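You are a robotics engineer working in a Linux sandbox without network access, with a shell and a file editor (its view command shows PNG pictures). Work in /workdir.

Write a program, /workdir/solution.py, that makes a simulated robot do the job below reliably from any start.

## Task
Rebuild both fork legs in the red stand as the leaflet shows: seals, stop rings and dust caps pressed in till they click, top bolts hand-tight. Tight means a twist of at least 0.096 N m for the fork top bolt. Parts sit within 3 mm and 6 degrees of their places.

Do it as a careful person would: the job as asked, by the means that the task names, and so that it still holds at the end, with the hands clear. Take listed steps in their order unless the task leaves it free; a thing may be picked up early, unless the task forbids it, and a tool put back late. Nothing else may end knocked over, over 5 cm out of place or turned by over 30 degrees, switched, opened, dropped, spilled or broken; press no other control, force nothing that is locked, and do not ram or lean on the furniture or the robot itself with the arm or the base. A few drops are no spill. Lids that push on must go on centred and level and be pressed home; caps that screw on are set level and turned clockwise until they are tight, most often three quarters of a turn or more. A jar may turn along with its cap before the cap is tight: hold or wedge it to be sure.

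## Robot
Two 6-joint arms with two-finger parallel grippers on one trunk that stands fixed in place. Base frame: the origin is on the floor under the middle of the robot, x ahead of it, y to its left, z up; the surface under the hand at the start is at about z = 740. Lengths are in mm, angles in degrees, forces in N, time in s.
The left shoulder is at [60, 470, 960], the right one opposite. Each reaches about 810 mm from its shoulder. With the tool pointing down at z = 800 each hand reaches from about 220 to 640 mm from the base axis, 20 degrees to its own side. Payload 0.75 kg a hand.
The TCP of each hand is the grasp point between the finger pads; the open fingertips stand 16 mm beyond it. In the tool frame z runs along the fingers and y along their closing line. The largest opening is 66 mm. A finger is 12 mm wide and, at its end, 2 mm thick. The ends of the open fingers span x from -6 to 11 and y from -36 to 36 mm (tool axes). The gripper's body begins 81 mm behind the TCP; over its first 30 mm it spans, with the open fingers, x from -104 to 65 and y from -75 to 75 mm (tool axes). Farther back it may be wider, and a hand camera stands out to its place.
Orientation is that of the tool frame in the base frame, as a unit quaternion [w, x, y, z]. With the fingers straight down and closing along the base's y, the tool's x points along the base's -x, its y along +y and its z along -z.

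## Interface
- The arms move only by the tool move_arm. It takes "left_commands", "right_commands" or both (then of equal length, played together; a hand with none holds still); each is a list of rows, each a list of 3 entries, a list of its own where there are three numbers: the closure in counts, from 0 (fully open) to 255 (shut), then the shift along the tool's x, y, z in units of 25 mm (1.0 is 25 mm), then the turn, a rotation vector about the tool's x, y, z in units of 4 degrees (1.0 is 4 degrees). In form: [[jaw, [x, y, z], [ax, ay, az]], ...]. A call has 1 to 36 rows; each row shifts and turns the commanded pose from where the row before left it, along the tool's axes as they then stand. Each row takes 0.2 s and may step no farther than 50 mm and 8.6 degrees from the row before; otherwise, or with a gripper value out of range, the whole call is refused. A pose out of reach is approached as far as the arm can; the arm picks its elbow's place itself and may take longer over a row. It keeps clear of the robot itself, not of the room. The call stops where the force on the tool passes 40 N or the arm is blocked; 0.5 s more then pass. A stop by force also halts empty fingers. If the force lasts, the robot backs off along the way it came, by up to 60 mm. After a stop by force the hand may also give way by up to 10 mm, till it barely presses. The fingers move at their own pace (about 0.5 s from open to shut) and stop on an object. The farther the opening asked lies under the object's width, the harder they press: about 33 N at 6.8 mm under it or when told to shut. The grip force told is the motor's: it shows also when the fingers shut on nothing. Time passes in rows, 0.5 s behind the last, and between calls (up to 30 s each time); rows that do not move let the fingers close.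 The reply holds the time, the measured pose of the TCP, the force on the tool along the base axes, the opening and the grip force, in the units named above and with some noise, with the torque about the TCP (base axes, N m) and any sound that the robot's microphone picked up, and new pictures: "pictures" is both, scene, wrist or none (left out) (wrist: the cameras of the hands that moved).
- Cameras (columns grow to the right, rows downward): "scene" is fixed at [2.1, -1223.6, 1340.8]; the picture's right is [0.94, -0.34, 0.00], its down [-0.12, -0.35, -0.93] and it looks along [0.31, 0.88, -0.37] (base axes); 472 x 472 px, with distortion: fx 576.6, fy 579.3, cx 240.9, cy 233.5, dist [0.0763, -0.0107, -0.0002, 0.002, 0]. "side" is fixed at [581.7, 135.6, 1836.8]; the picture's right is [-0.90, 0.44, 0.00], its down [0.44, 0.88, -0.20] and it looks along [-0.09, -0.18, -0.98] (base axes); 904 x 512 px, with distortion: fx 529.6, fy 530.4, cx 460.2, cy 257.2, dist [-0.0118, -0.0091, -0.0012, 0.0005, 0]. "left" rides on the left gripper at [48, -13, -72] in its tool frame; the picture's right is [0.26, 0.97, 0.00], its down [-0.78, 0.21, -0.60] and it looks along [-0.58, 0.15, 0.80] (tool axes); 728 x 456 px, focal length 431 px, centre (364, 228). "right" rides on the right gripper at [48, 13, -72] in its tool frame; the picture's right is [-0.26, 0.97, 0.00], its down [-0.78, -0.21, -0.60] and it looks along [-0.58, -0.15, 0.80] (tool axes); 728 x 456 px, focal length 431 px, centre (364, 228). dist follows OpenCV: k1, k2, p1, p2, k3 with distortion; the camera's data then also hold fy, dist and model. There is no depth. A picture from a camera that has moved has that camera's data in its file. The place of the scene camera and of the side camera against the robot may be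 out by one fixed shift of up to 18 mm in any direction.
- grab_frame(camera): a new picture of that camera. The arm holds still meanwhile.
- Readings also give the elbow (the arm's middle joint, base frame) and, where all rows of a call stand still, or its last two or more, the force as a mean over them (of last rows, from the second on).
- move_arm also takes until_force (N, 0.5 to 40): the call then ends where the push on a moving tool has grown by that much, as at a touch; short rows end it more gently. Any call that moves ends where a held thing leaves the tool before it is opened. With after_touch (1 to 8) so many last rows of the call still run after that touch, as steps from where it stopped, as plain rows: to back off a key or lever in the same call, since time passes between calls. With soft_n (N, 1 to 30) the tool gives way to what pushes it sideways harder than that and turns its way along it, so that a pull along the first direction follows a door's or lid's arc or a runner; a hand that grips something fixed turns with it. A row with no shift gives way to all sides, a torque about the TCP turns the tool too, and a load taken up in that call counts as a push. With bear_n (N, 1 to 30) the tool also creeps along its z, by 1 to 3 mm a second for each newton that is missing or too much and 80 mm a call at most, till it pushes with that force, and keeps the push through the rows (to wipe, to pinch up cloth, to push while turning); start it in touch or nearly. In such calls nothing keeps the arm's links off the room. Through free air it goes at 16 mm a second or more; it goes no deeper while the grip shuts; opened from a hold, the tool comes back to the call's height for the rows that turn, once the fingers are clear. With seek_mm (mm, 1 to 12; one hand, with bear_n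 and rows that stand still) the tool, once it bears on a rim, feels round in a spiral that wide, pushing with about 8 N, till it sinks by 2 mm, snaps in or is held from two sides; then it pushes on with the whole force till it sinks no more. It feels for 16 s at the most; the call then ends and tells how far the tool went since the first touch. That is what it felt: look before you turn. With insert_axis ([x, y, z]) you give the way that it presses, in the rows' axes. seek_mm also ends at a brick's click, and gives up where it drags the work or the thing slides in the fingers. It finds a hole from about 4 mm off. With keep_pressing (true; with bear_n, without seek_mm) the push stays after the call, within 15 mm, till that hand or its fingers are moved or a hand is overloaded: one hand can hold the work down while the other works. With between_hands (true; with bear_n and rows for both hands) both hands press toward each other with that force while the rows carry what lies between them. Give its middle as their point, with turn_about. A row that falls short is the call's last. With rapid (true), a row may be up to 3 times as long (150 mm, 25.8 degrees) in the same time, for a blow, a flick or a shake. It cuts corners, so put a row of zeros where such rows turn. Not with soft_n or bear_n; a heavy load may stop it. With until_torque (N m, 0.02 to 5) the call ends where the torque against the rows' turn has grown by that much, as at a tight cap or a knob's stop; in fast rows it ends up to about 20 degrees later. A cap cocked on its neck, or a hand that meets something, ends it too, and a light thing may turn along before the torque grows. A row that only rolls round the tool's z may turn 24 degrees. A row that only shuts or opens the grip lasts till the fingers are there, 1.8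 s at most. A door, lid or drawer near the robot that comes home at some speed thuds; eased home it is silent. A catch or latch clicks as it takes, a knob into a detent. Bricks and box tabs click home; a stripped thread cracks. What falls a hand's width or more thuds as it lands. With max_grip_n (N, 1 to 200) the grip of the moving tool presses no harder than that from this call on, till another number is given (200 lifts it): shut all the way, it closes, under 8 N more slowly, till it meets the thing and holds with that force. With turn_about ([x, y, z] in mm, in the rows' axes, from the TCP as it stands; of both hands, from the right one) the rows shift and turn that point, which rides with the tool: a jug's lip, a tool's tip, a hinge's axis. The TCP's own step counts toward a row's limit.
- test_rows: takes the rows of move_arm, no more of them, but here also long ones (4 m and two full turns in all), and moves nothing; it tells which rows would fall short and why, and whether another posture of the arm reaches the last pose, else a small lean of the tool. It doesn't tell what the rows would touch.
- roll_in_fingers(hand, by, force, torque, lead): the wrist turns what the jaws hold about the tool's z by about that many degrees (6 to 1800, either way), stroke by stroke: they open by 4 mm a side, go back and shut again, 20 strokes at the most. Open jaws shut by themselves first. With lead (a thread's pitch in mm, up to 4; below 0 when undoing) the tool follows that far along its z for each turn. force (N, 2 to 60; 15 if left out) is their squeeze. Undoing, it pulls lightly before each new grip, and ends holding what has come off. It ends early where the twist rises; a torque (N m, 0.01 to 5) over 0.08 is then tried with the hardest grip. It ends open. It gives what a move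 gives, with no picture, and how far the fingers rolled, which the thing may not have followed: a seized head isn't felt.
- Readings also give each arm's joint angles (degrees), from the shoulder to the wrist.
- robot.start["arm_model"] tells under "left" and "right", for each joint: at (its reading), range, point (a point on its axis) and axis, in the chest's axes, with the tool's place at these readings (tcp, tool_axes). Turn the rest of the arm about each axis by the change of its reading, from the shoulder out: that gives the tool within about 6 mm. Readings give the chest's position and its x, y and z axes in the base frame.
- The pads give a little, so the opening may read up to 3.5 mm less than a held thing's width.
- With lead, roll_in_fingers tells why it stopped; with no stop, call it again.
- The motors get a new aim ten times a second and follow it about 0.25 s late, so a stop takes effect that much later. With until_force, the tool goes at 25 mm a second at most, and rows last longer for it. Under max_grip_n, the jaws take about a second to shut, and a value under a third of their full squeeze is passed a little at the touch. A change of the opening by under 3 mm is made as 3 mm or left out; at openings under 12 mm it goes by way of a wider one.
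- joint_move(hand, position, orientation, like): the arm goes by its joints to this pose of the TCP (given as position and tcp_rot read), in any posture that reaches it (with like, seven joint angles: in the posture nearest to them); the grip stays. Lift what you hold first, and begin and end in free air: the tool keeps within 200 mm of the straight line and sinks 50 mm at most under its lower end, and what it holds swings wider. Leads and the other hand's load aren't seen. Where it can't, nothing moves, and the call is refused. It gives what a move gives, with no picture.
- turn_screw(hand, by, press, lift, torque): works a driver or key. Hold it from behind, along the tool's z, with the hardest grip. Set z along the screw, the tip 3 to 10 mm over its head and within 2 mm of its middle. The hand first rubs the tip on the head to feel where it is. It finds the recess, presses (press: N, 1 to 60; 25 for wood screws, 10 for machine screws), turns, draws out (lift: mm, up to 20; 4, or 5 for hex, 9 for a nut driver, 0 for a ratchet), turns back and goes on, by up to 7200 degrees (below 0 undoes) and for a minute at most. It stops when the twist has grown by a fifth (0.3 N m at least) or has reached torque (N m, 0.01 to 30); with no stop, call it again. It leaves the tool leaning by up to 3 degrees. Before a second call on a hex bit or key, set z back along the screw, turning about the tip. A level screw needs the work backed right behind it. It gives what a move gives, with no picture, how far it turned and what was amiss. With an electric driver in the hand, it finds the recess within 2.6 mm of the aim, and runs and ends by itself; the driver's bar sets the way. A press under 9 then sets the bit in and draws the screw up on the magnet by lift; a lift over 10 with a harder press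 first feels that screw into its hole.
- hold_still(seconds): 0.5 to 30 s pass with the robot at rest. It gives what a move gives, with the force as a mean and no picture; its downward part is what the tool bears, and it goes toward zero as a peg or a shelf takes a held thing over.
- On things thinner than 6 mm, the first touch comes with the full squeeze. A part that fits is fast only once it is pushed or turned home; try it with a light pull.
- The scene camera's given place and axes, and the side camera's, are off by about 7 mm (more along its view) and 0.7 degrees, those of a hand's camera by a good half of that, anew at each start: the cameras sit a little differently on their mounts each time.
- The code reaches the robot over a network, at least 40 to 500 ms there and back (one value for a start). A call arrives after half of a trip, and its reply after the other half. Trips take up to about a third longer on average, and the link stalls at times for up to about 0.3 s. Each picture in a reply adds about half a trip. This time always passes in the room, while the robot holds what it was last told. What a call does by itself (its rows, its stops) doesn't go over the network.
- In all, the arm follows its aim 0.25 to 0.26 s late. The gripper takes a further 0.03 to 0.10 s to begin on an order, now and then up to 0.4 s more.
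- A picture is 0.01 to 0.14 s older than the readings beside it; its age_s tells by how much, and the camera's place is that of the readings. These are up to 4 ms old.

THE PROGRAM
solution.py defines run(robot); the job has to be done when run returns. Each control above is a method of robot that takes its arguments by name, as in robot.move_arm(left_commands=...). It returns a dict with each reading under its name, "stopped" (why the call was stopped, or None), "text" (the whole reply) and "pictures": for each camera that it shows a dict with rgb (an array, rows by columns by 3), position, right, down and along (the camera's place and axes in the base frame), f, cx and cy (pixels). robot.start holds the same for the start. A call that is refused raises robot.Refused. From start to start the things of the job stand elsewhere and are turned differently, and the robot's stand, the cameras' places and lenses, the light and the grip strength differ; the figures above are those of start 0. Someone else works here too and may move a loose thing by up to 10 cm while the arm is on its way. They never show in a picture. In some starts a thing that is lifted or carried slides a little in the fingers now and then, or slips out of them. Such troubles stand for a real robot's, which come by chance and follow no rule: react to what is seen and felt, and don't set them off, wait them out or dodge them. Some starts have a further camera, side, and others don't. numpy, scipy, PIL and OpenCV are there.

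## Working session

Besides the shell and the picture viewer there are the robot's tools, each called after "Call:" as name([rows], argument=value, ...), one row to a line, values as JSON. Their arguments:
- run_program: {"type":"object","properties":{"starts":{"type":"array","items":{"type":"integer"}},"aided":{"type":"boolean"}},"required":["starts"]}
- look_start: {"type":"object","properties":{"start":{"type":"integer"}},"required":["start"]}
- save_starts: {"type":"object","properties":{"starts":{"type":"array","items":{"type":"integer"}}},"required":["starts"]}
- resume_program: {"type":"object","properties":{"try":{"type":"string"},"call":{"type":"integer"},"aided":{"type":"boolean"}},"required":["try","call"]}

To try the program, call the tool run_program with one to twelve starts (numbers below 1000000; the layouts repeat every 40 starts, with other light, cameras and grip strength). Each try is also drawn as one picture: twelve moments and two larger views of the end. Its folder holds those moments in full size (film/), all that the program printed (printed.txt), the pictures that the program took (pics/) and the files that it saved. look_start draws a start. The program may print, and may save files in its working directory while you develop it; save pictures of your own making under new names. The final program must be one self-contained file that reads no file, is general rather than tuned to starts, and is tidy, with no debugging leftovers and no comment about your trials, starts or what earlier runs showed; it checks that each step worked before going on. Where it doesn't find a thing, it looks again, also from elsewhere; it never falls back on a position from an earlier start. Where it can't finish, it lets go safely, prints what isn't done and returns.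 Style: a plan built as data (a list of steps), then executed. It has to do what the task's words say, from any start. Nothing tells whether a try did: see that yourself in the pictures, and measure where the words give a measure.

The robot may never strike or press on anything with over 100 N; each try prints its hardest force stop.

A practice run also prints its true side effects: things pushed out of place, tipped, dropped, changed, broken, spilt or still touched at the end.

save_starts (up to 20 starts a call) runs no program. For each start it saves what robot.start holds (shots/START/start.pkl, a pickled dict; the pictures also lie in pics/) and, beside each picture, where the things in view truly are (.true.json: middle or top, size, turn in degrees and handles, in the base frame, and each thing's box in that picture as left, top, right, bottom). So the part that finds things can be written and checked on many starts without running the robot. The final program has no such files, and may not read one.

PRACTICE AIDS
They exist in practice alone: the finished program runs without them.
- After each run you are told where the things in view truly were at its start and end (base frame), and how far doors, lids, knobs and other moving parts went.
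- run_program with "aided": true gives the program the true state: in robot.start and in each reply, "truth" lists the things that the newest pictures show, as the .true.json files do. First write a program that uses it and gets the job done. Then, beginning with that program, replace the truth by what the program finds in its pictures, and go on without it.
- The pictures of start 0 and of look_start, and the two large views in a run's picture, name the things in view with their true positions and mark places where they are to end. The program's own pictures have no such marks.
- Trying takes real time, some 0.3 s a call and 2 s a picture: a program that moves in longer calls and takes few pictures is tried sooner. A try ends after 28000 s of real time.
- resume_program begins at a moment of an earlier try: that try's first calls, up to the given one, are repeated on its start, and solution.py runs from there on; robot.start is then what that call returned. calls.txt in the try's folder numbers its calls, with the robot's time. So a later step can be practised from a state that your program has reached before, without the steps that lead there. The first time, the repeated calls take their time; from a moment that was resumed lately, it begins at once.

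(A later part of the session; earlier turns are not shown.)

```bash
cd /workdir; cat src/20_world.py src/30_arm.py
```

```text
# ---------------------------------------------------------------------------------------------------- the kit

TABLE, TRAY, RIM, TUBE_TOP = 740.0, 749.0, 961.0, 1066.0
TRAY_LOW, TRAY_HIGH = np.array([290.0, -380]), np.array([600.0, 380])
LEG = {hand: np.array([465.0, 60 * SIDE[hand], 0]) for hand in HANDS}
HOLDERS = {"washer": (327, 135, 763.6), "ring": (327, 270, 763.6), "damper": (394, 180, 761), "spring": (504, 200, 764),
           "tube": (564, 225.5, 768)}
DRIVER_HOME = np.array([335.0, 0, 779])

# Boxes as (least x, most x, least y, most y, top); those of the second list stand on both sides of the stand.
BOXES = [(150, 1300, -1000, 1000, TABLE), (290, 600, -380, 380, TRAY), (400, 530, -100, 100, 761),
         (440, 490, -98, 98, 800), (420, 510, -78, 78, 915),
         (622, 900, -700, -45, 780), (640, 900, -700, -45, 840), (667, 900, -700, -45, 900), (695, 900, -700, -45, 1015)]
PAIRED_BOXES = [(290, 600, 380, 390, 767), (382, 406, 139, 151, 758), (382, 406, 194, 206, 758), (490, 518, 154, 166, 760),
                (490, 518, 234, 246, 760), (547, 581, 129, 141, 763), (547, 581, 309, 321, 763)]
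BOXES += PAIRED_BOXES + [(x0, x1, -y1, -y0, top) for x0, x1, y0, y1, top in PAIRED_BOXES]


def floor_at(xy):
    return np.where(np.all((xy[..., :2] > TRAY_LOW) & (xy[..., :2] < TRAY_HIGH), -1), TRAY, TABLE)


def holder_pose(kind, hand):
    """Where the kit keeps a part: rings flat on their posts, rods level with their tops pointing outward."""
    return frame(np.multiply(HOLDERS[kind], [1, SIDE[hand], 1]), about(0, 0 if kind in ("washer", "ring") else -90 * SIDE[hand]))


@dataclass(eq=False)
class Part:
    kind: str
    pose: np.ndarray

    @property
    def shape(self):
        return SHAPES[self.kind]

    @property
    def place(self):
        return self.pose[:3, 3]


class Room:
    """What the arms have to keep clear of: boxes, upright columns and the loose parts.

    homes are the poses at which parts are kept or were put down, as long as none has been lifted from there.
    """
    FAR = 110.0

    def __init__(self):
        self.parts = []
        self.homes = [Part("driver", frame(DRIVER_HOME))]
        self.homes += [Part(kind, holder_pose(kind, hand)) for kind in HOLDERS for hand in HANDS]
        self.columns = {(hand, "leg"): (LEG[hand], 24, RIM) for hand in HANDS}
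        self.columns.update({(hand, kind): (holder_pose(kind, hand)[:3, 3], SHAPES[kind].radius - 1, 762)
                             for hand in HANDS for kind in ("washer", "ring")})
        self.put_robot(np.zeros(3))

    def put_robot(self, origin):
        self.boxes = BOXES + [(origin[0] - 300, origin[0] + 187, origin[1] - 640, origin[1] + 640, 835)]
        self.columns.update({(hand, "foot"): (origin + SHOULDER[hand], 110, 910) for hand in HANDS})

    def distance(self, points, skip=()):
        """Distance of each point from the nearest thing, up to FAR."""
        flat = points.reshape(-1, 3).astype(np.float32)
        order = np.argsort(flat[:, 2])
        x, y, z = flat[order].T.copy()
        nearest = np.full(len(z), self.FAR, np.float32)

        def meet(count, *gaps):
            outside = np.sqrt(sum(np.maximum(gap, 0) ** 2 for gap in gaps))
            nearest[:count] = np.minimum(nearest[:count], outside + np.minimum(np.maximum.reduce(gaps), 0))

        for x0, x1, y0, y1, top in self.boxes:
            n = np.searchsorted(z, top + self.FAR)
            meet(n, np.maximum(x0 - x[:n], x[:n] - x1), np.maximum(y0 - y[:n], y[:n] - y1), z[:n] - top)
        for name, (centre, radius, top) in self.columns.items():
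            n = np.searchsorted(z, top + self.FAR) * (name not in skip)
            meet(n, np.hypot(x[:n] - centre[0], y[:n] - centre[1]) - radius, z[:n] - top)
        for part in self.parts:
            n = np.searchsorted(z, part.place[2] + 30 + self.FAR) * (part not in skip)
            local = carry(inverse(part.pose), flat[order[:n]])
            meet(n, norm(local[:, :2]) - part.shape.radius, np.abs(local[:, 2]) - part.shape.top)
        result = np.empty_like(nearest)
        result[order] = nearest
        return result.reshape(points.shape[:-1])
# ---------------------------------------------------------------------------------------------------- moving an arm

USUAL_PLAY = np.array([0.16, 0.9, 0.25, 0.12, 0.17, 0.1])
USUAL_SAG = np.array([0, -0.4, -0.2, 0, -0.15, 0])
STIFFNESS = np.array([0.75, 4.6, 4.0, 0.55, 0.9, 0.2])
TRAVEL_ROOM = 16.0
STRETCHED = 76.0
UNSTRETCH = np.array([0, 0, 30.0, 0, 10, 0])
SWEEP = np.array([1, 1, 0.8, 0.4, 0.5, 0.3])
NO_LOAD = np.zeros((0, 4))


class Trouble(Exception):
    """A step went wrong; it is tried again from a fresh look."""


class Stopped(Trouble):
    """A move through free air was stopped."""


class NoWay(Trouble):
    """A posture cannot be reached through free air."""


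def jaw_for(gap):
    return int(np.clip(round(255 * (1 - gap / FULL_GAP)), 0, 255))


def read_pose(reply, hand):
    w, x, y, z = reply[hand + "_tcp_rot"]
    return frame(np.array(reply[hand + "_position"]) - SHOULDER[hand], Rotation.from_quat([x, y, z, w]).as_matrix())


class Arm:
    """One arm. Joint angles q are as read; the true pose in the kit's frame follows from offsets and base.

    held is the part in its fingers, with the pose in the tool's frame, and lost is a part as it was when it left them
    unasked. claims are postures that the arm is about to take, and shunned ones have led to a trouble.
    """

    def __init__(self, robot, hand, room):
        self.robot, self.hand, self.room = robot, hand, room
        self.other = None
        self.base = SHOULDER[hand].copy()
        self.offsets = np.zeros(6)
        self.sag, self.slack, self.heading = USUAL_SAG.copy(), USUAL_PLAY.copy(), np.zeros(6)
        self.jaw, self.clicks = 0, 0
        self.held, self.lost, self.claims, self.shunned = None, None, [], []
        self.random = np.random.default_rng(1)
        self.take_in(robot.start)
        self.command, self.aim = read_pose(robot.start, hand), self.q

    def take_in(self, reply):
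        """Joins the coarse joint readings with the finer reading of the tool's place."""
        self.clicks += any(sound in reply.get("text", "") for sound in ("snap", "click"))
        self.gap, self.grip_force = reply[self.hand + "_finger_gap"], reply[self.hand + "_grasp_force"]
        self.force = np.array(reply[self.hand + "_contact_force"], float)
        q = np.array(reply[self.hand + "_joint angles"])[[0, 1, 3, 4, 5, 6]] * READING_SIGN[self.hand]
        told, model = read_pose(reply, self.hand), forward(q)[0]
        weight = np.array([0.6, 0.6, 0.6, 1, 1, 1])
        miss = np.r_[told[:3, 3] - model[:3, 3], turn_vector(told[:3, :3] @ model[:3, :3].T)]
        self.q = q + np.linalg.lstsq(np.vstack([jacobian(q) * weight[:, None], np.eye(6)]),
                                     np.r_[miss * weight, np.zeros(6)], rcond=None)[0]

    def pose_at(self, q):
        return shifted(forward(q + self.offsets)[0], self.base)

    @property
    def pose(self):
        return self.pose_at(self.q)

    def joints_for(self, pose):
        return backward(shifted(pose, -self.base)) - self.offsets

    # -- keeping clear

    @property
    def load(self):
        if self.held is None:
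            return NO_LOAD
        shape = self.held.shape
        points = np.vstack([circle(shape.radius, z, 8) for z in np.linspace(shape.bottom, shape.top, 2 + int(shape.length / 14))])
        return np.c_[carry(self.held.pose, points), np.zeros(len(points))]

    def balls(self, q, gap=None, loaded=True):
        """Centres and radii of balls that cover fingers, load, hand and arm, for rows of joint angles."""
        pose, elbow, wrist = forward(np.atleast_2d(q) + self.offsets)
        hand = np.vstack([finger_balls(self.gap if gap is None else gap), self.load if loaded else NO_LOAD, BODY_BALLS])
        share = np.linspace(0, 1, 7)[None, :, None]
        links = np.concatenate([elbow[:, None] + share * (wrist - elbow)[:, None], share[:, 2:] * elbow[:, None]], 1)
        return (np.concatenate([carry(pose, hand[:, :3]), links], 1) + self.base,
                np.r_[hand[:, 3], np.full(7, 38.0), np.full(5, 50.0)])

    def apart(self, q, their_q):
        """For rows of joint angles, the room between this arm and the other one in any of its given postures."""
        def thinned(arm, rows):
            centres, radii = arm.balls(rows)
            used = (radii > 5) | (np.arange(len(radii)) % 5 == 0)
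            return centres[:, used], radii[used]

        (centres, radii), (theirs, their_radii) = thinned(self, q), thinned(self.other, their_q)
        between = cdist(centres.reshape(-1, 3), theirs.reshape(-1, 3)) - np.tile(their_radii, len(theirs))
        return (between.min(1).reshape(centres.shape[:2]) - radii).min(1)

    def clearance(self, q):
        """For rows of joint angles, the room that the arm has. The hand keeps off the upper arm and the waist's axis."""
        q = np.atleast_2d(q)
        (centres, radii), (_, elbow, wrist) = self.balls(q), forward(q)
        hand, upper = centres[:, :-12] - self.base, unit(elbow)[:, None]
        beside = norm(hand - upper * np.clip((hand * upper).sum(-1, keepdims=True), 0, 300)) - radii[:-12]
        ahead = (wrist * about(2, q[:, 0])[:, :, 0]).sum(1)
        return np.minimum.reduce([(self.room.distance(centres) - radii).min(1), beside.min(1) - 55, ahead - 100,
                                  self.apart(q, np.array([self.other.q] + self.other.claims)) - 10])

    def dislike(self, q):
        """A cost for postures near those that have led to a trouble."""
        return sum(6.0 * (np.abs(q - bad).max(-1) < 20) for bad in self.shunned)

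    def advance(self, a, b, need):
        """How far the straight way from a to b is free."""
        path = np.linspace(a, b, int(np.abs(b - a) @ SWEEP / 1.6) + 3)
        for first in range(1, len(path), 16):
            piece = path[first:first + 16]
            free = self.clearance(piece) >= need(piece)
            if not free.all():
                return path[max(first + free.argmin() - 3, 0)]
        return b

    def route(self, goal):
        """Joint waypoints to the goal: straight, by way of a lift, or by two random trees that grow toward each other."""
        start, ends = self.q, np.array([self.q, goal])
        at_ends = self.clearance(ends)
        if at_ends[1] < -4:
            raise NoWay("the goal of the %s arm is not free" % self.hand)

        def need(q):
            return np.minimum(TRAVEL_ROOM, (at_ends - 2 + 0.5 * np.abs(q[:, None] - ends) @ SWEEP).min(1))

        def grow(tree, q, origin=None):
            if origin is None:
                origin = int(np.argmin([np.abs(node - q) @ SWEEP for node, _ in tree]))
            reached = self.advance(tree[origin][0], q, need)
            if reached is q or np.abs(reached - tree[origin][0]) @ SWEEP > 3:
                tree.append((reached, origin))
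            return reached is q

        def joined_at(i, j):
            return self.shortened(self.branch(trees[0], i)[::-1] + self.branch(trees[1], j), need)

        trees = [[(end, None)] for end in (start, goal)]
        if self.advance(start, goal, need) is goal:
            return [goal]
        for tree in trees:
            for up, back in ((40, 0), (100, 20), (180, 50), (260, 90), (330, 130)):
                pose = self.pose_at(tree[0][0])
                q = self.joints_for(shifted(pose, Z * up - back * unit((pose[:3, 3] - self.base) * [1, 1, 0])))
                if joint_room(q) < 0 or not grow(tree, q, len(tree) - 1):
                    break
        for i, j in sorted(itertools.product(range(len(trees[0])), range(len(trees[1]))), key=sum)[1:]:
            if self.advance(trees[0][i][0], trees[1][j][0], need) is trees[1][j][0]:
                return joined_at(i, j)
        for attempt in range(500):
            tree, other = trees[attempt % 2], trees[1 - attempt % 2]
            near = start + (goal - start) * self.random.uniform(0, 1, 6) if attempt % 4 < 2 else tree[0][0]
            count = len(tree)
            grow(tree, np.clip(near + self.random.normal(0, 25, 6) - [0, 10, 0, 0, 0, 0], JOINT_LOW + UNSTRETCH, JOINT_HIGH))
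            if len(tree) > count and grow(other, tree[-1][0]):
                return joined_at(len(trees[0]) - 1, len(trees[1]) - 1)
        raise NoWay("no free way for the %s arm" % self.hand)

    @staticmethod
    def branch(tree, index):
        nodes = []
        while index is not None:
            node, index = tree[index]
            nodes.append(node)
        return nodes

    def shortened(self, nodes, need):
        path, i = [], 0
        while i < len(nodes) - 1:
            i = next(j for j in range(len(nodes) - 1, i, -1)
                     if j == i + 1 or self.advance(nodes[i], nodes[j], need) is nodes[j])
            path.append(nodes[i])
        return path

    # -- commands

    def send(self, **arguments):
        try:
            reply = self.robot.move_arm(**arguments)
        except self.robot.Refused as refusal:
            raise Trouble("a move was refused: %s" % refusal)
        self.take_in(reply)
        self.other.take_in(reply)
        return reply

    def play(self, aims, **options):
        """Sends joint aims as rows and keeps track of the commanded pose. Gives the reason of a stop, if any.

        The robot takes shifts to a tenth of a mm and turns to a hundredth of a degree, so the rows are rounded likewise.
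        """
        rows, poses, pose = [], [], self.command
        for goal in forward(np.array(aims))[0]:
            way = inverse(pose) @ goal
            for left in range(int(max(norm(way[:3, 3]) / 49, norm(turn_vector(way[:3, :3])) / 8.5)) + 1, 0, -1):
                way = inverse(pose) @ goal
                step, spin = np.round(way[:3, 3] / left, 1), np.round(turn_vector(way[:3, :3]) / left, 2)
                rows.append([int(self.jaw), (step / 25).tolist(), (spin / 4).tolist()])
                pose = pose @ frame(step, turn(spin))
                poses.append(pose)
        self.aim = aims[-1]
        for first in range(0, len(rows), 36):
            reply = self.send(**{self.hand + "_commands": rows[first:first + 36]}, **options)
            self.command = poses[first:first + 36][-1]
            if reply["stopped"]:
                self.command, self.aim = read_pose(reply, self.hand), self.q
                return reply["stopped"]
            if self.hand + " hand out of reach" in reply["text"] and norm(self.command[:3, 3] - forward(self.q)[0][:3, 3]) > 25:
                self.shunned.append(aims[-1])
                self.aim = self.q
                return "kept from its way"
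        return None

    def lose(self):
        self.lost, self.held = Part(self.held.kind, self.pose @ self.held.pose), None
        raise Trouble("the %s is no longer in the %s hand" % (self.lost.kind, self.hand))

    def feels_held(self):
        """Whether opening and grip force fit the part that the hand is thought to hold."""
        return 1.2 * self.held.shape.radius < self.gap < 2 * self.held.shape.radius + 3 and self.grip_force > 0.45

    def follow(self, path, touching=False, **options):
        """Leads the joints along a path. The aim of each that moves runs ahead by the slack that friction leaves, and by the sag.

        In free air both are learnt from what falls short, and a stop is a trouble. In touch a stop is told instead.
        """
        start = self.q
        moves = np.diff(np.vstack([start, path]), axis=0)
        ways = np.sign(moves) * (np.abs(moves) * len(path) > 0.02)
        lead = np.where(ways.any(0), self.sag, self.aim - start)
        aims = list(path + lead + ways * self.slack)
        aims[-1] += 0.4 * self.slack * [0, ways[-1, 1] == 0, 0, 0, 0, 0]
        stopped = self.play([(self.aim + aims[0]) / 2] + aims + [aims[-1]] * 2 + [path[-1] + lead], **options)
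        if stopped and "left the tool" in stopped and self.held:
            self.play([self.aim] * 3)
            if not self.feels_held():
                self.lose()
        way = ways[-1]
        short = (path[-1] - self.q) * np.abs(way)
        short += 0.04 * way * ((self.q - start) * way < 0.015)
        if not touching:
            if stopped:
                raise Stopped("the %s arm was %s" % (self.hand, stopped))
            reverse = (way * self.heading < 0) & (np.abs(path[-1] - start) < 2)
            self.slack = np.clip(self.slack + 0.2 * short * way * reverse, 0.6 * USUAL_PLAY, 1.7 * USUAL_PLAY)
            self.sag = self.sag + np.clip(np.where(reverse, 0.3, 0.5) * short, -0.7, 0.7)
        self.heading = np.where(way == 0, self.heading, way)
        return stopped

    def paced(self, waypoints, haste):
        """A path through waypoints that starts and ends gently and slows down where the elbow is stretched."""
        path = [self.q]
        for waypoint in waypoints:
            start, shares = path[-1], np.linspace(0, 1, 30)
            q = start + np.outer(shares, waypoint - start)
            poses = forward(q)[0]
            rows = np.maximum(norm(np.diff(poses[:, :3, 3], axis=0)) / 42,
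                              norm(turn_vector(np.swapaxes(poses[:-1, :3, :3], 1, 2) @ poses[1:, :3, :3])) / 8.0)
            clock = np.r_[0, np.cumsum(rows / (haste * np.clip((q[1:, 2] - 38) / 42, 0.2, 1)) + 1e-6)]
            ticks = np.linspace(0, clock[-1], int(clock[-1]) + 3)[1:]
            path += list(start + np.outer(np.interp(ticks, clock, shares), waypoint - start))
        return np.array([path[0] + 0.3 * (path[1] - path[0])] + path[1:-1]
                        + [path[-1] + share * (path[-2] - path[-1]) for share in (0.4, 0.1, 0)])

    def travel(self, goal):
        """Goes to joint angles through free air. A stretched arm may read its own friction as a push, and goes on slower.

        Sag beyond the usual is put down in part to an error in the reckoning of the commanded pose.
        """
        drift = 0.6 * (self.sag - USUAL_SAG)
        self.command = forward(self.aim - drift)[0] @ inverse(forward(self.aim)[0]) @ self.command
        self.aim, self.sag = self.aim - drift, self.sag - drift
        for haste in (1.0, 0.5, 0.4, 0.3, 0.3, 0.3, 0.3, 0.3):
            try:
                self.follow(self.paced(self.route(goal), haste))
                return
            except Stopped as stop:
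                if self.q[2] > STRETCHED or "force" not in str(stop):
                    raise
        raise Trouble("the %s arm does not get on" % self.hand)

    def travel_to_any(self, goals):
        """Goes to the first of some postures to which there is a way. Tells whether there was one."""
        for goal in goals:
            try:
                self.travel(goal)
                return True
            except NoWay:
                self.shunned.append(goal)
        return False

    def glide(self, goal, pace=8.0, **options):
        """Goes straight to a pose, at so many mm a row."""
        start = self.pose
        count = int(max(norm(goal[:3, 3] - start[:3, 3]) / pace,
                        norm(turn_vector(start[:3, :3].T @ goal[:3, :3])) / 5)) + 1
        shares = np.r_[np.arange(1, count), count - 0.3, count] / count
        path = self.joints_for(np.array([blend(start, goal, share) for share in shares]))
        if np.abs(np.diff(np.vstack([self.q, path]), axis=0)).max() > 25 or path[:, 2].min() < 14:
            raise Trouble("the %s arm cannot go straight to its goal" % self.hand)
        return self.follow(path, **options)

    def above(self, goal, point):
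        return carry(self.pose, point)[2] - carry(goal, point)[2]

    def miss(self, goal, point, after_dip=False):
        """The shift of a point of the tool and the turn that lead to a goal pose, now or after a dip to its height."""
        pose = self.pose_at(self.dipped(self.q, point, self.above(goal, point) * after_dip))
        return np.r_[carry(goal, point) - carry(pose, point), turn_vector(goal[:3, :3] @ pose[:3, :3].T)]

    def settle(self, goal, point, within, lean, tries, height=1.0, hover=None):
        """Nudges as few joints as will do till a point of the tool is where the goal pose has it, or something is in the way.

        With hover, a range of heights, the point stays that far over the goal, where a dip will lead it there.
        """
        sag, weight = self.sag, 1 / np.array([within, within, height, lean, lean, lean])
        for left in range(tries, -1, -1):
            miss, above = self.miss(goal, point, bool(hover)), self.above(goal, point)
            astray = above - np.mean(hover) if hover and not hover[0] < above < hover[1] else 0.0
            if norm(miss[:2]) < within and abs(miss[2]) < height and norm(miss[3:]) < lean and not astray:
                return True
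            if np.abs(self.sag - sag).max() > 1.1:
                self.sag = sag
                self.play([self.q + sag])
                return False
            moves = jacobian(self.q + self.offsets)
            moves[:3] += np.cross(np.radians(moves[3:].T), self.pose[:3, :3] @ point).T
            effort, rise = 0.04 * norm(moves.T * weight), moves[2]
            if hover:
                moves = moves - np.outer(moves[:, 1], rise / rise[1])
            best = (np.inf, None)
            for used in itertools.product((0, 1), repeat=6):
                m = moves * weight[:, None] * used
                change = np.linalg.solve(m.T @ m + np.eye(6), m.T @ (miss * weight))
                cost = ((m @ change - miss * weight) ** 2).sum() + change @ change + effort ** 2 @ used
                best = min(best, (cost, change), key=lambda choice: choice[0])
            q, above = self.q + best[1], above + rise @ best[1]
            if hover and not hover[0] < above < hover[1]:
                q = self.dipped(q, point, above - np.mean(hover))
            if left:
                self.follow(q[None])
        return False

    def clear_off(self, distance=45.0):
        """Leaves what the empty fingers are at, by the freest of a few straight ways."""
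        pose = self.pose
        back = -unit(pose[:3, 2] * [1, 1, 0])
        ways = unit([back + 0.15 * Z, 0.4 * Z - pose[:3, 2], Z])
        paths = [self.joints_for(shifted(np.tile(pose, (7, 1, 1)), np.outer(np.linspace(0, distance, 7), way))) for way in ways]
        room = [np.minimum(self.clearance(path), 12).sum() + 10 * min(joint_room(path).min(), 0)
                - 10 * max(np.abs(np.diff(path, axis=0)).max() - 15, 0) for path in paths]
        self.follow(np.clip(paths[np.argmax(room)][1:], JOINT_LOW - 4, JOINT_HIGH + 4), touching=True)

    def dipped(self, q, point, depth):
        """Joint angles with the shoulder alone turned so far that a point of the tool sinks by a depth."""
        reach = norm((carry(self.pose_at(q), point) - self.base)[:2])
        return q + [0, np.degrees(depth / reach), 0, 0, 0, 0]

    def dip(self, point, depth):
        """Lowers a point of the tool by the shoulder alone: friction holds the other joints exactly as they are."""
        return self.follow(np.linspace(self.q, self.dipped(self.q, point, depth), int(abs(depth) / 2) + 3)[1:], touching=True)

    def give(self, point, force):
        """How far the joints give way to a force that the tool exerts at a point."""
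        lever = self.pose[:3, :3] @ point
        moves = jacobian(self.q + self.offsets)
        return (np.degrees(moves[:3].T @ force) + moves[3:].T @ np.cross(lever, force)) / 1000 / STIFFNESS

    def push(self, point, forces):
        """Pushes straight down at a point of the tool with one force after the other, till something clicks."""
        aim, clicks, trim = self.aim, self.clicks, np.zeros(3)
        for force in forces:
            if self.play([aim + self.give(point, -Z * force - trim)] * 2):
                return
            if self.clicks > clicks:
                break
            trim += 0.6 * np.clip(Z * force - self.force, -7, 7)
        self.play([(aim + self.aim) / 2, aim, aim])

    def set_gap(self, gap, rows=1, **options):
        self.jaw = jaw_for(gap)
        if self.play([self.aim] * rows, **options):
            self.play([self.aim] * rows, **options)
```

```bash
cd /workdir; cat src/40_vision.py src/50_calibration.py
```

```text
# ---------------------------------------------------------------------------------------------------- pictures

NOMINAL_MOUNT = {
    hand: frame([48.3, -12.7 * s, -72.6], Rotation.from_matrix(
        [[0.256 * s, -0.7757, -0.5768], [0.9667, 0.2054 * s, 0.1529 * s], [0, -0.5967, 0.8024]]).as_matrix())
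    for hand, s in SIDE.items()}
FINGER_HULL = ConvexHull(
    [[-1.3, -0.1, 15.8], [8.5, -0.1, 15.8], [8.5, 2.2, 15.8], [-1.3, 2.2, 15.8], [-17.8, 4.5, -30], [15.7, 3.5, -20],
     [15.7, 17.7, -20], [-15, 21, -30]] + [[x, y, z] for x, z in ((-27, -52), (24, -42), (28, -52)) for y in (4, 27)]
).equations
HAND_HULL = ConvexHull([[x, y, z] for x, w, z in ((-30, 75, -60), (30, 75, -60), (-115, 22, -95), (65, 30, -72),
                                                 (-115, 22, -120), (65, 30, -120), (-35, 35, -230), (35, 35, -230))
                        for y in (-w, w)]).equations


def crosses(hull, eye, points, margin):
    """Whether the line from the eye to each point passes through a convex body, grown by a margin."""
    start = hull[:, :3] @ eye + hull[:, 3] - margin
    rate = (points - eye) @ hull[:, :3].T
    with np.errstate(divide="ignore", invalid="ignore"):
        t = -start / rate
    return np.where(rate < 0, t, 0).max(1, initial=0) < np.where(rate >= 0, t, 1).min(1, initial=1)


class View:
    """One picture of a hand camera, with the posture of both arms at that moment."""

    def __init__(self, arm, picture):
        self.arm, self.q, self.gap = arm, arm.q.copy(), arm.gap
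        self.other_q, self.other_gap = arm.other.q.copy(), arm.other.gap
        self.rgb, self.focal = picture["rgb"], picture["f"]
        self.middle = np.array([picture["cx"], picture["cy"]], float) - 0.5
        self.image = packed(cv2.GaussianBlur(np.sqrt(self.rgb / np.float32(256)), (0, 0), 0.7), np.uint16)
        self.camera, self.mask, self.paints = arm.pose @ arm.mount, None, None

    @property
    def tool(self):
        return self.camera @ inverse(self.arm.mount)

    def move(self, by):
        """Corrects the camera's place, and that of its arm with it."""
        self.camera, self.arm.base = shifted(self.camera, by), self.arm.base + by

    def pixels(self, seen):
        """Pixels of points that are given in the camera's frame."""
        return self.middle + self.focal * seen[..., :2] / np.maximum(seen[..., 2:], 1.0)

    def project(self, points):
        return self.pixels(carry(inverse(self.camera), points))

    def rays(self, pixels):
        flat = (np.atleast_2d(pixels) - self.middle) / self.focal
        return unit(np.c_[flat, np.ones(len(flat))] @ self.camera[:3, :3].T)

    def in_frame(self, points, border=5):
        seen = carry(inverse(self.camera), points)
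        uv = self.pixels(seen)
        return (seen[:, 2] > 12) & np.all(uv > border, 1) & np.all(uv < np.array(self.rgb.shape[1::-1]) - border, 1)

    def shows(self, points, bodies=(), margin=0.8, border=5):
        """Which points are in the picture and hidden neither by a hand nor by one of the bodies (shape, pose)."""
        clear, eye = self.in_frame(points, border), self.camera[:3, 3]
        for tool, gap, own in ((self.tool, self.gap, True), (self.arm.other.pose_at(self.other_q), self.other_gap, False)):
            local, origin = carry(inverse(tool), points[clear]), carry(inverse(tool), eye)
            hidden = np.zeros(len(local), bool) if own else crosses(HAND_HULL, origin, local, 3)
            for mirror in ([1, 1, 1], [1, -1, 1]):
                hidden |= crosses(FINGER_HULL, origin * mirror - Y * gap / 2, local * mirror - Y * gap / 2, margin)
            clear[clear] = ~hidden
        for shape, pose in bodies:
            clear[clear] = ~shape.hides(carry(inverse(pose), eye), carry(inverse(pose), points[clear]))
        return clear

    def open_mask(self):
        """White where the picture looks past both hands, else black."""
        if self.mask is None:
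            rows, columns = self.rgb.shape[:2]
            pixels = np.stack(np.meshgrid(np.arange(3.5, columns, 8), np.arange(3.5, rows, 8)), -1)
            clear = self.shows(self.camera[:3, 3] + 600 * self.rays(pixels.reshape(-1, 2)), margin=2, border=0)
            self.mask = np.kron(clear.reshape(pixels.shape[:2]), np.full((8, 8), 255)).astype(np.uint8)
        return self.mask


def packed(image, whole_type):
    return np.rint(image * np.iinfo(whole_type).max).astype(whole_type)


def sample(image, pixels):
    """An image's values at some pixels; those of a packed image run from 0 to 1."""
    flat = np.asarray(pixels, np.float32).reshape(-1, 2)
    rows = max(1, -(-len(flat) // 4096))
    padded = np.resize(flat, (rows * 4096, 2)).reshape(rows, 4096, 2) if rows > 1 else flat[None]
    values = cv2.remap(image, padded, None, cv2.INTER_LINEAR, borderMode=cv2.BORDER_REPLICATE)
    values = values / np.float32(np.iinfo(image.dtype).max if image.dtype.kind == "u" else 1)
    return values.reshape((-1,) + image.shape[2:])[:len(flat)].reshape(np.shape(pixels)[:-1] + image.shape[2:])


# ---------------------------------------------------------------------------------------------------- fitting edges

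EDGE_STEP = 0.5
FAINT_EDGE = 0.3


class Edges:
    """Edge points of a model in one view. place(x) gives the model's frame in the camera's for parameters x.

    The outline of a dark coil is closed by taking the darkest colour over one pitch.
    """

    def __init__(self, view, points, tangents, place, pitch=0.0):
        self.view, self.points, self.tangents, self.place, self.pitch = view, points, tangents, place, pitch

    def measure(self, x, reach):
        """Normal shift of each point per parameter, and the edge strength along its normal."""
        view, pose = self.view, self.place(x)
        uv = view.pixels(carry(pose, self.points))
        step = 100 * (view.pixels(carry(pose, self.points + 0.01 * self.tangents)) - uv)
        along = unit(step)
        normal = along[:, ::-1] * [1, -1]
        nudged = np.array([self.place(x + 0.01 * e) for e in np.eye(len(x))])
        rates = 100 * ((view.pixels(carry(nudged, self.points)) - uv) * normal).sum(-1).T
        offsets = np.arange(-reach - 1, reach + 1.1, EDGE_STEP)
        line = uv[:, None] + offsets[:, None] * normal[:, None]
        if self.pitch:
            step = step * self.pitch * np.abs(self.tangents[:, 2:])
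            colours = np.min([sample(view.image, line + k * step[:, None]) for k in np.linspace(-0.55, 0.55, 12)], 0)
        else:
            colours = np.mean([sample(view.image, line + k * along[:, None]) for k in (-1.2, 0, 1.2)], 0)
        return rates, 16 * norm(colours[:, 4:] - colours[:, :-4])


def edge_peaks(strength):
    """Where along each normal the strength has a peak, in steps, and how trustworthy that peak is."""
    before, here, after = np.roll(strength, 1, 1), strength, np.roll(strength, -1, 1)
    peak = (here >= before) & (here > after) & (here > FAINT_EDGE)
    peak[:, [0, -1]] = False
    place = np.arange(strength.shape[1]) + 0.5 * (before - after) / np.minimum(before - 2 * here + after, -1e-6)
    return place, peak * here / (here + 1.0)


def search_edges(rates, trust, centre, spread, random):
    """The change of the parameters that lays most model points on edges, by a narrowing random search."""
    picked = np.linspace(0, len(rates) - 1, min(len(rates), 300)).astype(int)
    rates, trust, middle = rates[picked].astype(np.float32), trust[picked].astype(np.float32), trust.shape[1] // 2
    rows = np.arange(len(rates)) * trust.shape[1]
    stiffness = (rates * spread).T @ (rates * spread) / len(rates)
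    trials = np.vstack([np.zeros(len(spread)), centre + spread * random.normal(size=(3000, len(spread)))])
    width = np.sqrt(np.trace(stiffness))
    for keep in (60, 30, 12, 4, 1):
        width = max(width / 2.2, 0.8)
        steps = np.arange(-int(3 * width / EDGE_STEP), int(3 * width / EDGE_STEP) + 1)
        table = np.max([np.roll(trust, k, 1) * np.exp(-0.5 * (k * EDGE_STEP / width) ** 2) for k in steps], 0)
        table[:, [0, -1]] = 0
        index = np.clip(np.rint(trials.astype(np.float32) @ rates.T / EDGE_STEP).astype(int) + middle, 0, 2 * middle)
        score = table.ravel()[index + rows].mean(1) - 0.004 * (((trials - centre) / spread) ** 2).sum(1)
        best = trials[np.argsort(-score)[:keep]]
        scatter = np.linalg.cholesky(np.linalg.inv(stiffness * 4 / width ** 2 + 4 * np.eye(len(spread))))
        trials = np.vstack([best, np.repeat(best, 1200 // keep, 0)
                            + spread * (random.normal(size=(1200 // keep * keep, len(spread))) @ scatter.T)])
    return best[0]


def fit_edges(model, spread, reaches=(12, 4, 2), start=None):
    """Fits parameters (0 give or take spread) so that the edges of model(x) meet those in the pictures.

    Gives the parameters, the share of model points that met an edge, and their number.
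    """
    spread, random = np.asarray(spread, float), np.random.default_rng(0)
    x = np.zeros(len(spread)) if start is None else np.array(start, float)
    for reach in reaches:
        measured = [edges.measure(x, reach) for edges in model(x) if len(edges.points)]
        if sum(len(rates) for rates, _ in measured) < 12:
            return x, 0.0, 0
        rates = np.vstack([m[0] for m in measured])
        place, trust = edge_peaks(np.vstack([m[1] for m in measured]))
        place = (place - place.shape[1] // 2) * EDGE_STEP
        change = search_edges(rates, trust, -x, spread, random) if reach > 4 else np.zeros(len(x))
        for window in (min(reach / 2, 1.8), 1.0, 0.7, 0.7):
            apart = place - (rates @ change)[:, None]
            weight = trust / (1 + (apart / window) ** 2) ** 2
            pick = (np.arange(len(rates)), weight.argmax(1))
            w = weight[pick] * min(1.0, 300 / len(rates)) ** 0.5 / 0.5
            change = np.linalg.solve((rates.T * w) @ rates + np.diag(spread ** -2.0),
                                     rates.T @ (w * place[pick]) - x / spread ** 2)
        x = x + change
    met = (trust[pick] > 0) & (np.abs(apart[pick]) < 1.0)
    return x, met.mean(), int(met.sum())


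def nudge(x):
    return frame(x[:3], turn(x[3:6]))


def body_edges(view, shape, pose, others, place, stretch=np.eye(3)):
    """The edges of a body at a pose that the view shows, but for those right before the lens."""
    eye = carry(inverse(pose), view.camera[:3, 3])
    points, tangents = shape.edges(eye)
    points = points @ stretch
    clear = view.shows(carry(pose, points), others) & (norm(points - eye) > 50)
    return Edges(view, points[clear], tangents[clear], place, shape.pitch)


def fit_body(views, shape, pose, spread, pivot=None, others=(), reaches=(12, 4, 2), stretch=np.eye(3)):
    """Refines a body's pose. It may shift and turn by about spread along the axes of the pivot frame."""
    pivot = frame(pose[:3, 3]) if pivot is None else pivot
    local = inverse(pivot) @ pose

    def model(x):
        for view in views:
            ahead = inverse(view.camera) @ pivot
            yield body_edges(view, shape, pivot @ nudge(x) @ local, others,
                             lambda y, ahead=ahead: ahead @ nudge(y) @ local, stretch)

    x, share, count = fit_edges(model, spread, reaches)
    return pivot @ nudge(x) @ local, share, count


def anchor(view, shape, pose, others=(), slack=1.3):
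    """Corrects a view's place, by about slack, from a body whose pose is known. Tells whether that body was seen."""
    found, share, count = fit_body([view], shape, pose, [slack, slack, 0.9, 0.01, 0.01, 0.01], others=others,
                                   reaches=(12, 4, 2) if slack < 2 else (36, 12, 4, 2))
    seen = share > (0.4 if slack < 2 else 0.55) and count > 20
    if seen:
        view.move(pose[:3, 3] - found[:3, 3])
    return seen


def fit_together(views, known, shape, pose, spread, pivot, stretch=np.eye(3)):
    """Refines the places of all views and the pose of a body at once, against a known body (shape, pose)."""
    local, firsts = inverse(pivot) @ pose, [view.camera for view in views]

    def model(x):
        body = pivot @ nudge(x) @ local
        for k, view in enumerate(views):
            def ahead(y, k=k):
                return inverse(shifted(firsts[k], y[6 + 3 * k:9 + 3 * k]))

            view.camera = inverse(ahead(x))
            yield body_edges(view, shape, body, [known], lambda y, ahead=ahead: ahead(y) @ pivot @ nudge(y) @ local, stretch)
            yield body_edges(view, *known, [(shape, body)], lambda y, ahead=ahead: ahead(y) @ known[1])

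    x, _, _ = fit_edges(model, np.r_[spread, np.full(3 * len(views), 0.7)], (3, 2))
    for k, view in enumerate(views):
        view.camera = firsts[k]
        view.move(x[6 + 3 * k:9 + 3 * k])
    return pivot @ nudge(x) @ local
# ---------------------------------------------------------------------------------------------------- finding the kit

# Joint offsets, the shoulder's place against the kit, and the shift and turn of the camera's mount.
CALIBRATION_SPREAD = np.array([1.2] * 6 + [300, 300, 2] + [3] * 3 + [1] * 3)
KIT_BLOCKS = [((290.4, -379, TABLE), (599.6, 379, TRAY)), ((290.4, 378.8, 767.9), (599.6, 389.6, 767.9)),
              ((290.4, -389.6, 767.9), (599.6, -378.8, 767.9)), ((400.1, -99.8, 751.5), (529.9, 99.8, 760.8))]
LABEL = ((403.4, -35.4, 761.5), (414.8, 35.4, 761.5))
FINGER_LINES = (((-1.27, -0.07, 15.84), (-17.77, 4.56, -30)), ((-1.27, -0.07, 15.84), (8.49, -0.07, 15.84)),
                ((8.49, 2.14, 15.84), (15.7, 17.74, -20)))
LEGS = [(SHAPES["leg"], frame(LEG[hand])) for hand in HANDS]
STAND = [(Shape((0, 761, 0), (24, 761, 0), (24, 925, 0), (0, 925, 0)), frame([465, y, 0])) for y in (-60, -20, 20, 60)]


def block_edges(low, high, eye, spacing):
    """The edges of a block's top, and those at its foot that face the eye."""
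    corners = np.array([[low[0], low[1], 0], [high[0], low[1], 0], [high[0], high[1], 0], [low[0], high[1], 0]])
    pieces = []
    for a, b in zip(corners, np.roll(corners, -1, 0)):
        facing = np.cross(unit(b - a), Z) @ unit(eye - a - Z * low[2]) > 0.15 and high[2] > low[2]
        pieces += [line_points(a + Z * z, b + Z * z, spacing) for z in (high[2], low[2])[:1 + facing] if norm(b - a) > 11]
    return joined(pieces)


def kit_edges(view):
    """Edge points of the tray, the stand and what the tray keeps in its holders, as far as the view shows them."""
    eye = view.camera[:3, 3]
    points, tangents = joined([block_edges(*block, eye, 6) for block in KIT_BLOCKS] + [block_edges(*LABEL, eye, 3)])
    open_air = (np.abs(points[:, 1]) != 379) | (points[:, 2] > 760)
    pieces = [(points[open_air], tangents[open_air])]
    bodies = [(home.shape, home.pose) for home in view.arm.room.homes if home.kind in ("washer", "tube")]
    for shape, pose in bodies + LEGS:
        if view.in_frame(carry(pose, shape.profile[:, 1:2] * Z), -60).any():
            points, tangents = shape.edges(carry(inverse(pose), eye))
            step = 1 + (shape is not SHAPES["leg"])
            pieces.append((carry(pose, points[::step]), tangents[::step] @ pose[:3, :3].T))
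    points, tangents = joined(pieces)
    clear = view.shows(points, STAND + LEGS, 2) & (norm(points - eye) < 650)
    return points[clear], tangents[clear]


def finger_edges(view):
    pieces = [line_points((np.array(a) + Y * view.gap / 2) * mirror, (np.array(b) + Y * view.gap / 2) * mirror, 2.5)
              for a, b in FINGER_LINES for mirror in ([1, 1, 1], [1, -1, 1])]
    points, tangents = joined(pieces)
    clear = view.in_frame(carry(view.tool, points))
    return points[clear], tangents[clear]


def floor_picture(view, image, low, high, cell, height):
    """An image of the view laid out at a height over tray and table: the points, the values there and where it is seen."""
    grid = np.stack(np.meshgrid(np.arange(low[0], high[0], cell), np.arange(low[1], high[1], cell), indexing="ij"), -1)
    points = np.dstack([grid, floor_at(grid) + height])
    pixels = view.project(points.reshape(-1, 3)).reshape(points.shape[:2] + (2,))
    ahead = (points - view.camera[:3, 3]) @ view.camera[:3, 2] > 20
    seen = ahead & (sample(np.pad(view.open_mask()[1:-1, 1:-1], 1), pixels) > 0.99)
    return points, sample(image, pixels), seen


def match_colours(view, slack):
    """Shifts and turns a view till the green tray, the red plate and the wood round them lie where they belong."""
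    rgb = cv2.blur(view.rgb.astype(np.float32), (5, 5))
    redness = np.clip((rgb[..., 0] - rgb[..., 1]) / (rgb.sum(2) + 60), -0.05, 0.22)
    cell, low, high = 4.0, np.array([254, -440]), np.array([626, 440])
    margin = cell * int(slack / cell)
    camera, best = view.camera, (-np.inf, view.camera)
    for angle in np.arange(-6, 6.1, 1.5):
        view.camera = frame(camera[:3, 3], about(2, angle) @ camera[:3, :3])
        points, values, seen = floor_picture(view, redness, low - margin, high + margin, cell, 4)
        kit = points[int(margin / cell):-int(margin / cell), int(margin / cell):-int(margin / cell)]
        on_tray = (np.abs(kit[..., 0] - 445) < 155) & (np.abs(kit[..., 1]) < 390)
        on_plate = (np.abs(kit[..., 0] - 465) < 65) & (np.abs(kit[..., 1]) < 100)
        expected = np.where(on_plate, 2.0, np.where(on_tray, -1.0, 1.0)).astype(np.float32)
        scores = cv2.matchTemplate(np.where(seen, values - 0.01, 0).astype(np.float32), expected, cv2.TM_CCORR)
        shift = np.array(np.unravel_index(scores.argmax(), scores.shape)) * cell - margin
        if scores.max() > best[0]:
            best = (scores.max(), shifted(view.camera, np.r_[-shift, 0]))
    view.camera = best[1]


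def place_view(view, spread, reaches):
    """Corrects a view's camera pose by the kit's edges. Gives the share and the number of edge points met."""
    first = view.camera
    distance = np.median(norm(kit_edges(view)[0] - first[:3, 3]).tolist() or [300])
    pivot = first @ frame(distance * unit([0, -0.2, 1]))
    ahead = inverse(first) @ pivot

    def model(x):
        view.camera = pivot @ inverse(nudge(x)) @ inverse(ahead)
        yield Edges(view, *kit_edges(view), lambda y: ahead @ nudge(y) @ inverse(pivot))

    x, share, count = fit_edges(model, spread, reaches)
    view.camera = pivot @ inverse(nudge(x)) @ inverse(ahead)
    return share, count


class Calibration:
    """Learns from views of the kit where an arm stands and by how much its readings and its camera are off."""

    def __init__(self, arm, kit):
        self.arm, self.trusted = arm, np.r_[np.zeros(6), -kit, np.zeros(6)]
        self.restart()

    def restart(self):
        """Drops all views and all corrections that have been made since the last full fit."""
        self.views, self.marks = [], []
        self.adopt(self.trusted)

    def mount(self, x):
        return NOMINAL_MOUNT[self.arm.hand] @ nudge(x[9:])

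    def camera(self, x, view):
        return shifted(forward(view.q + x[:6])[0], SHOULDER[self.arm.hand] + x[6:9]) @ self.mount(x)

    def adopt(self, x):
        self.x, self.arm.offsets, self.arm.mount = x, x[:6], self.mount(x)
        self.arm.base = SHOULDER[self.arm.hand] + x[6:9]
        for view in self.views:
            view.camera = self.camera(x, view)

    def add(self, view, slack):
        """Takes in a view if the kit is found in it, within about slack of where it is expected."""
        first = view.camera
        for by_colour in (False, True)[slack > 20:]:
            view.camera = first
            if by_colour:
                match_colours(view, max(slack, 40))
            share, count = place_view(view, [4, 4, 6, 2, 2, 1.2], (28, 12, 4, 2))
            if share > 0.45 and count > 60:
                break
        else:
            view.camera = first
            return False
        points = kit_edges(view)[0]
        points = points[np.linspace(0, len(points) - 1, 30).astype(int)]
        self.views.append(view)
        self.marks.append((points, view.project(points)))

        def misses(x):
            off = [v.pixels(carry(inverse(self.camera(x, v)), p)) - uv for v, (p, uv) in zip(self.views, self.marks)]
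            return np.r_[np.ravel(off) / 2, x / CALIBRATION_SPREAD]

        self.adopt(least_squares(misses, self.x, loss="soft_l1", x_scale=CALIBRATION_SPREAD).x)
        return True

    def refine(self):
        """Fits all that is unknown to the edges of the kit and of the fingers in all views at once. Tells whether they agree."""
        def model(x):
            self.adopt(x)
            for view in self.views:
                yield Edges(view, *kit_edges(view), lambda y, view=view: inverse(self.camera(y, view)))
                yield Edges(view, *finger_edges(view), lambda y: inverse(self.mount(y)))

        x, share, _ = fit_edges(model, CALIBRATION_SPREAD, (4, 4, 3, 2), self.x)
        self.adopt(x)
        if share > 0.5:
            self.trusted = x
        return share > 0.5
```

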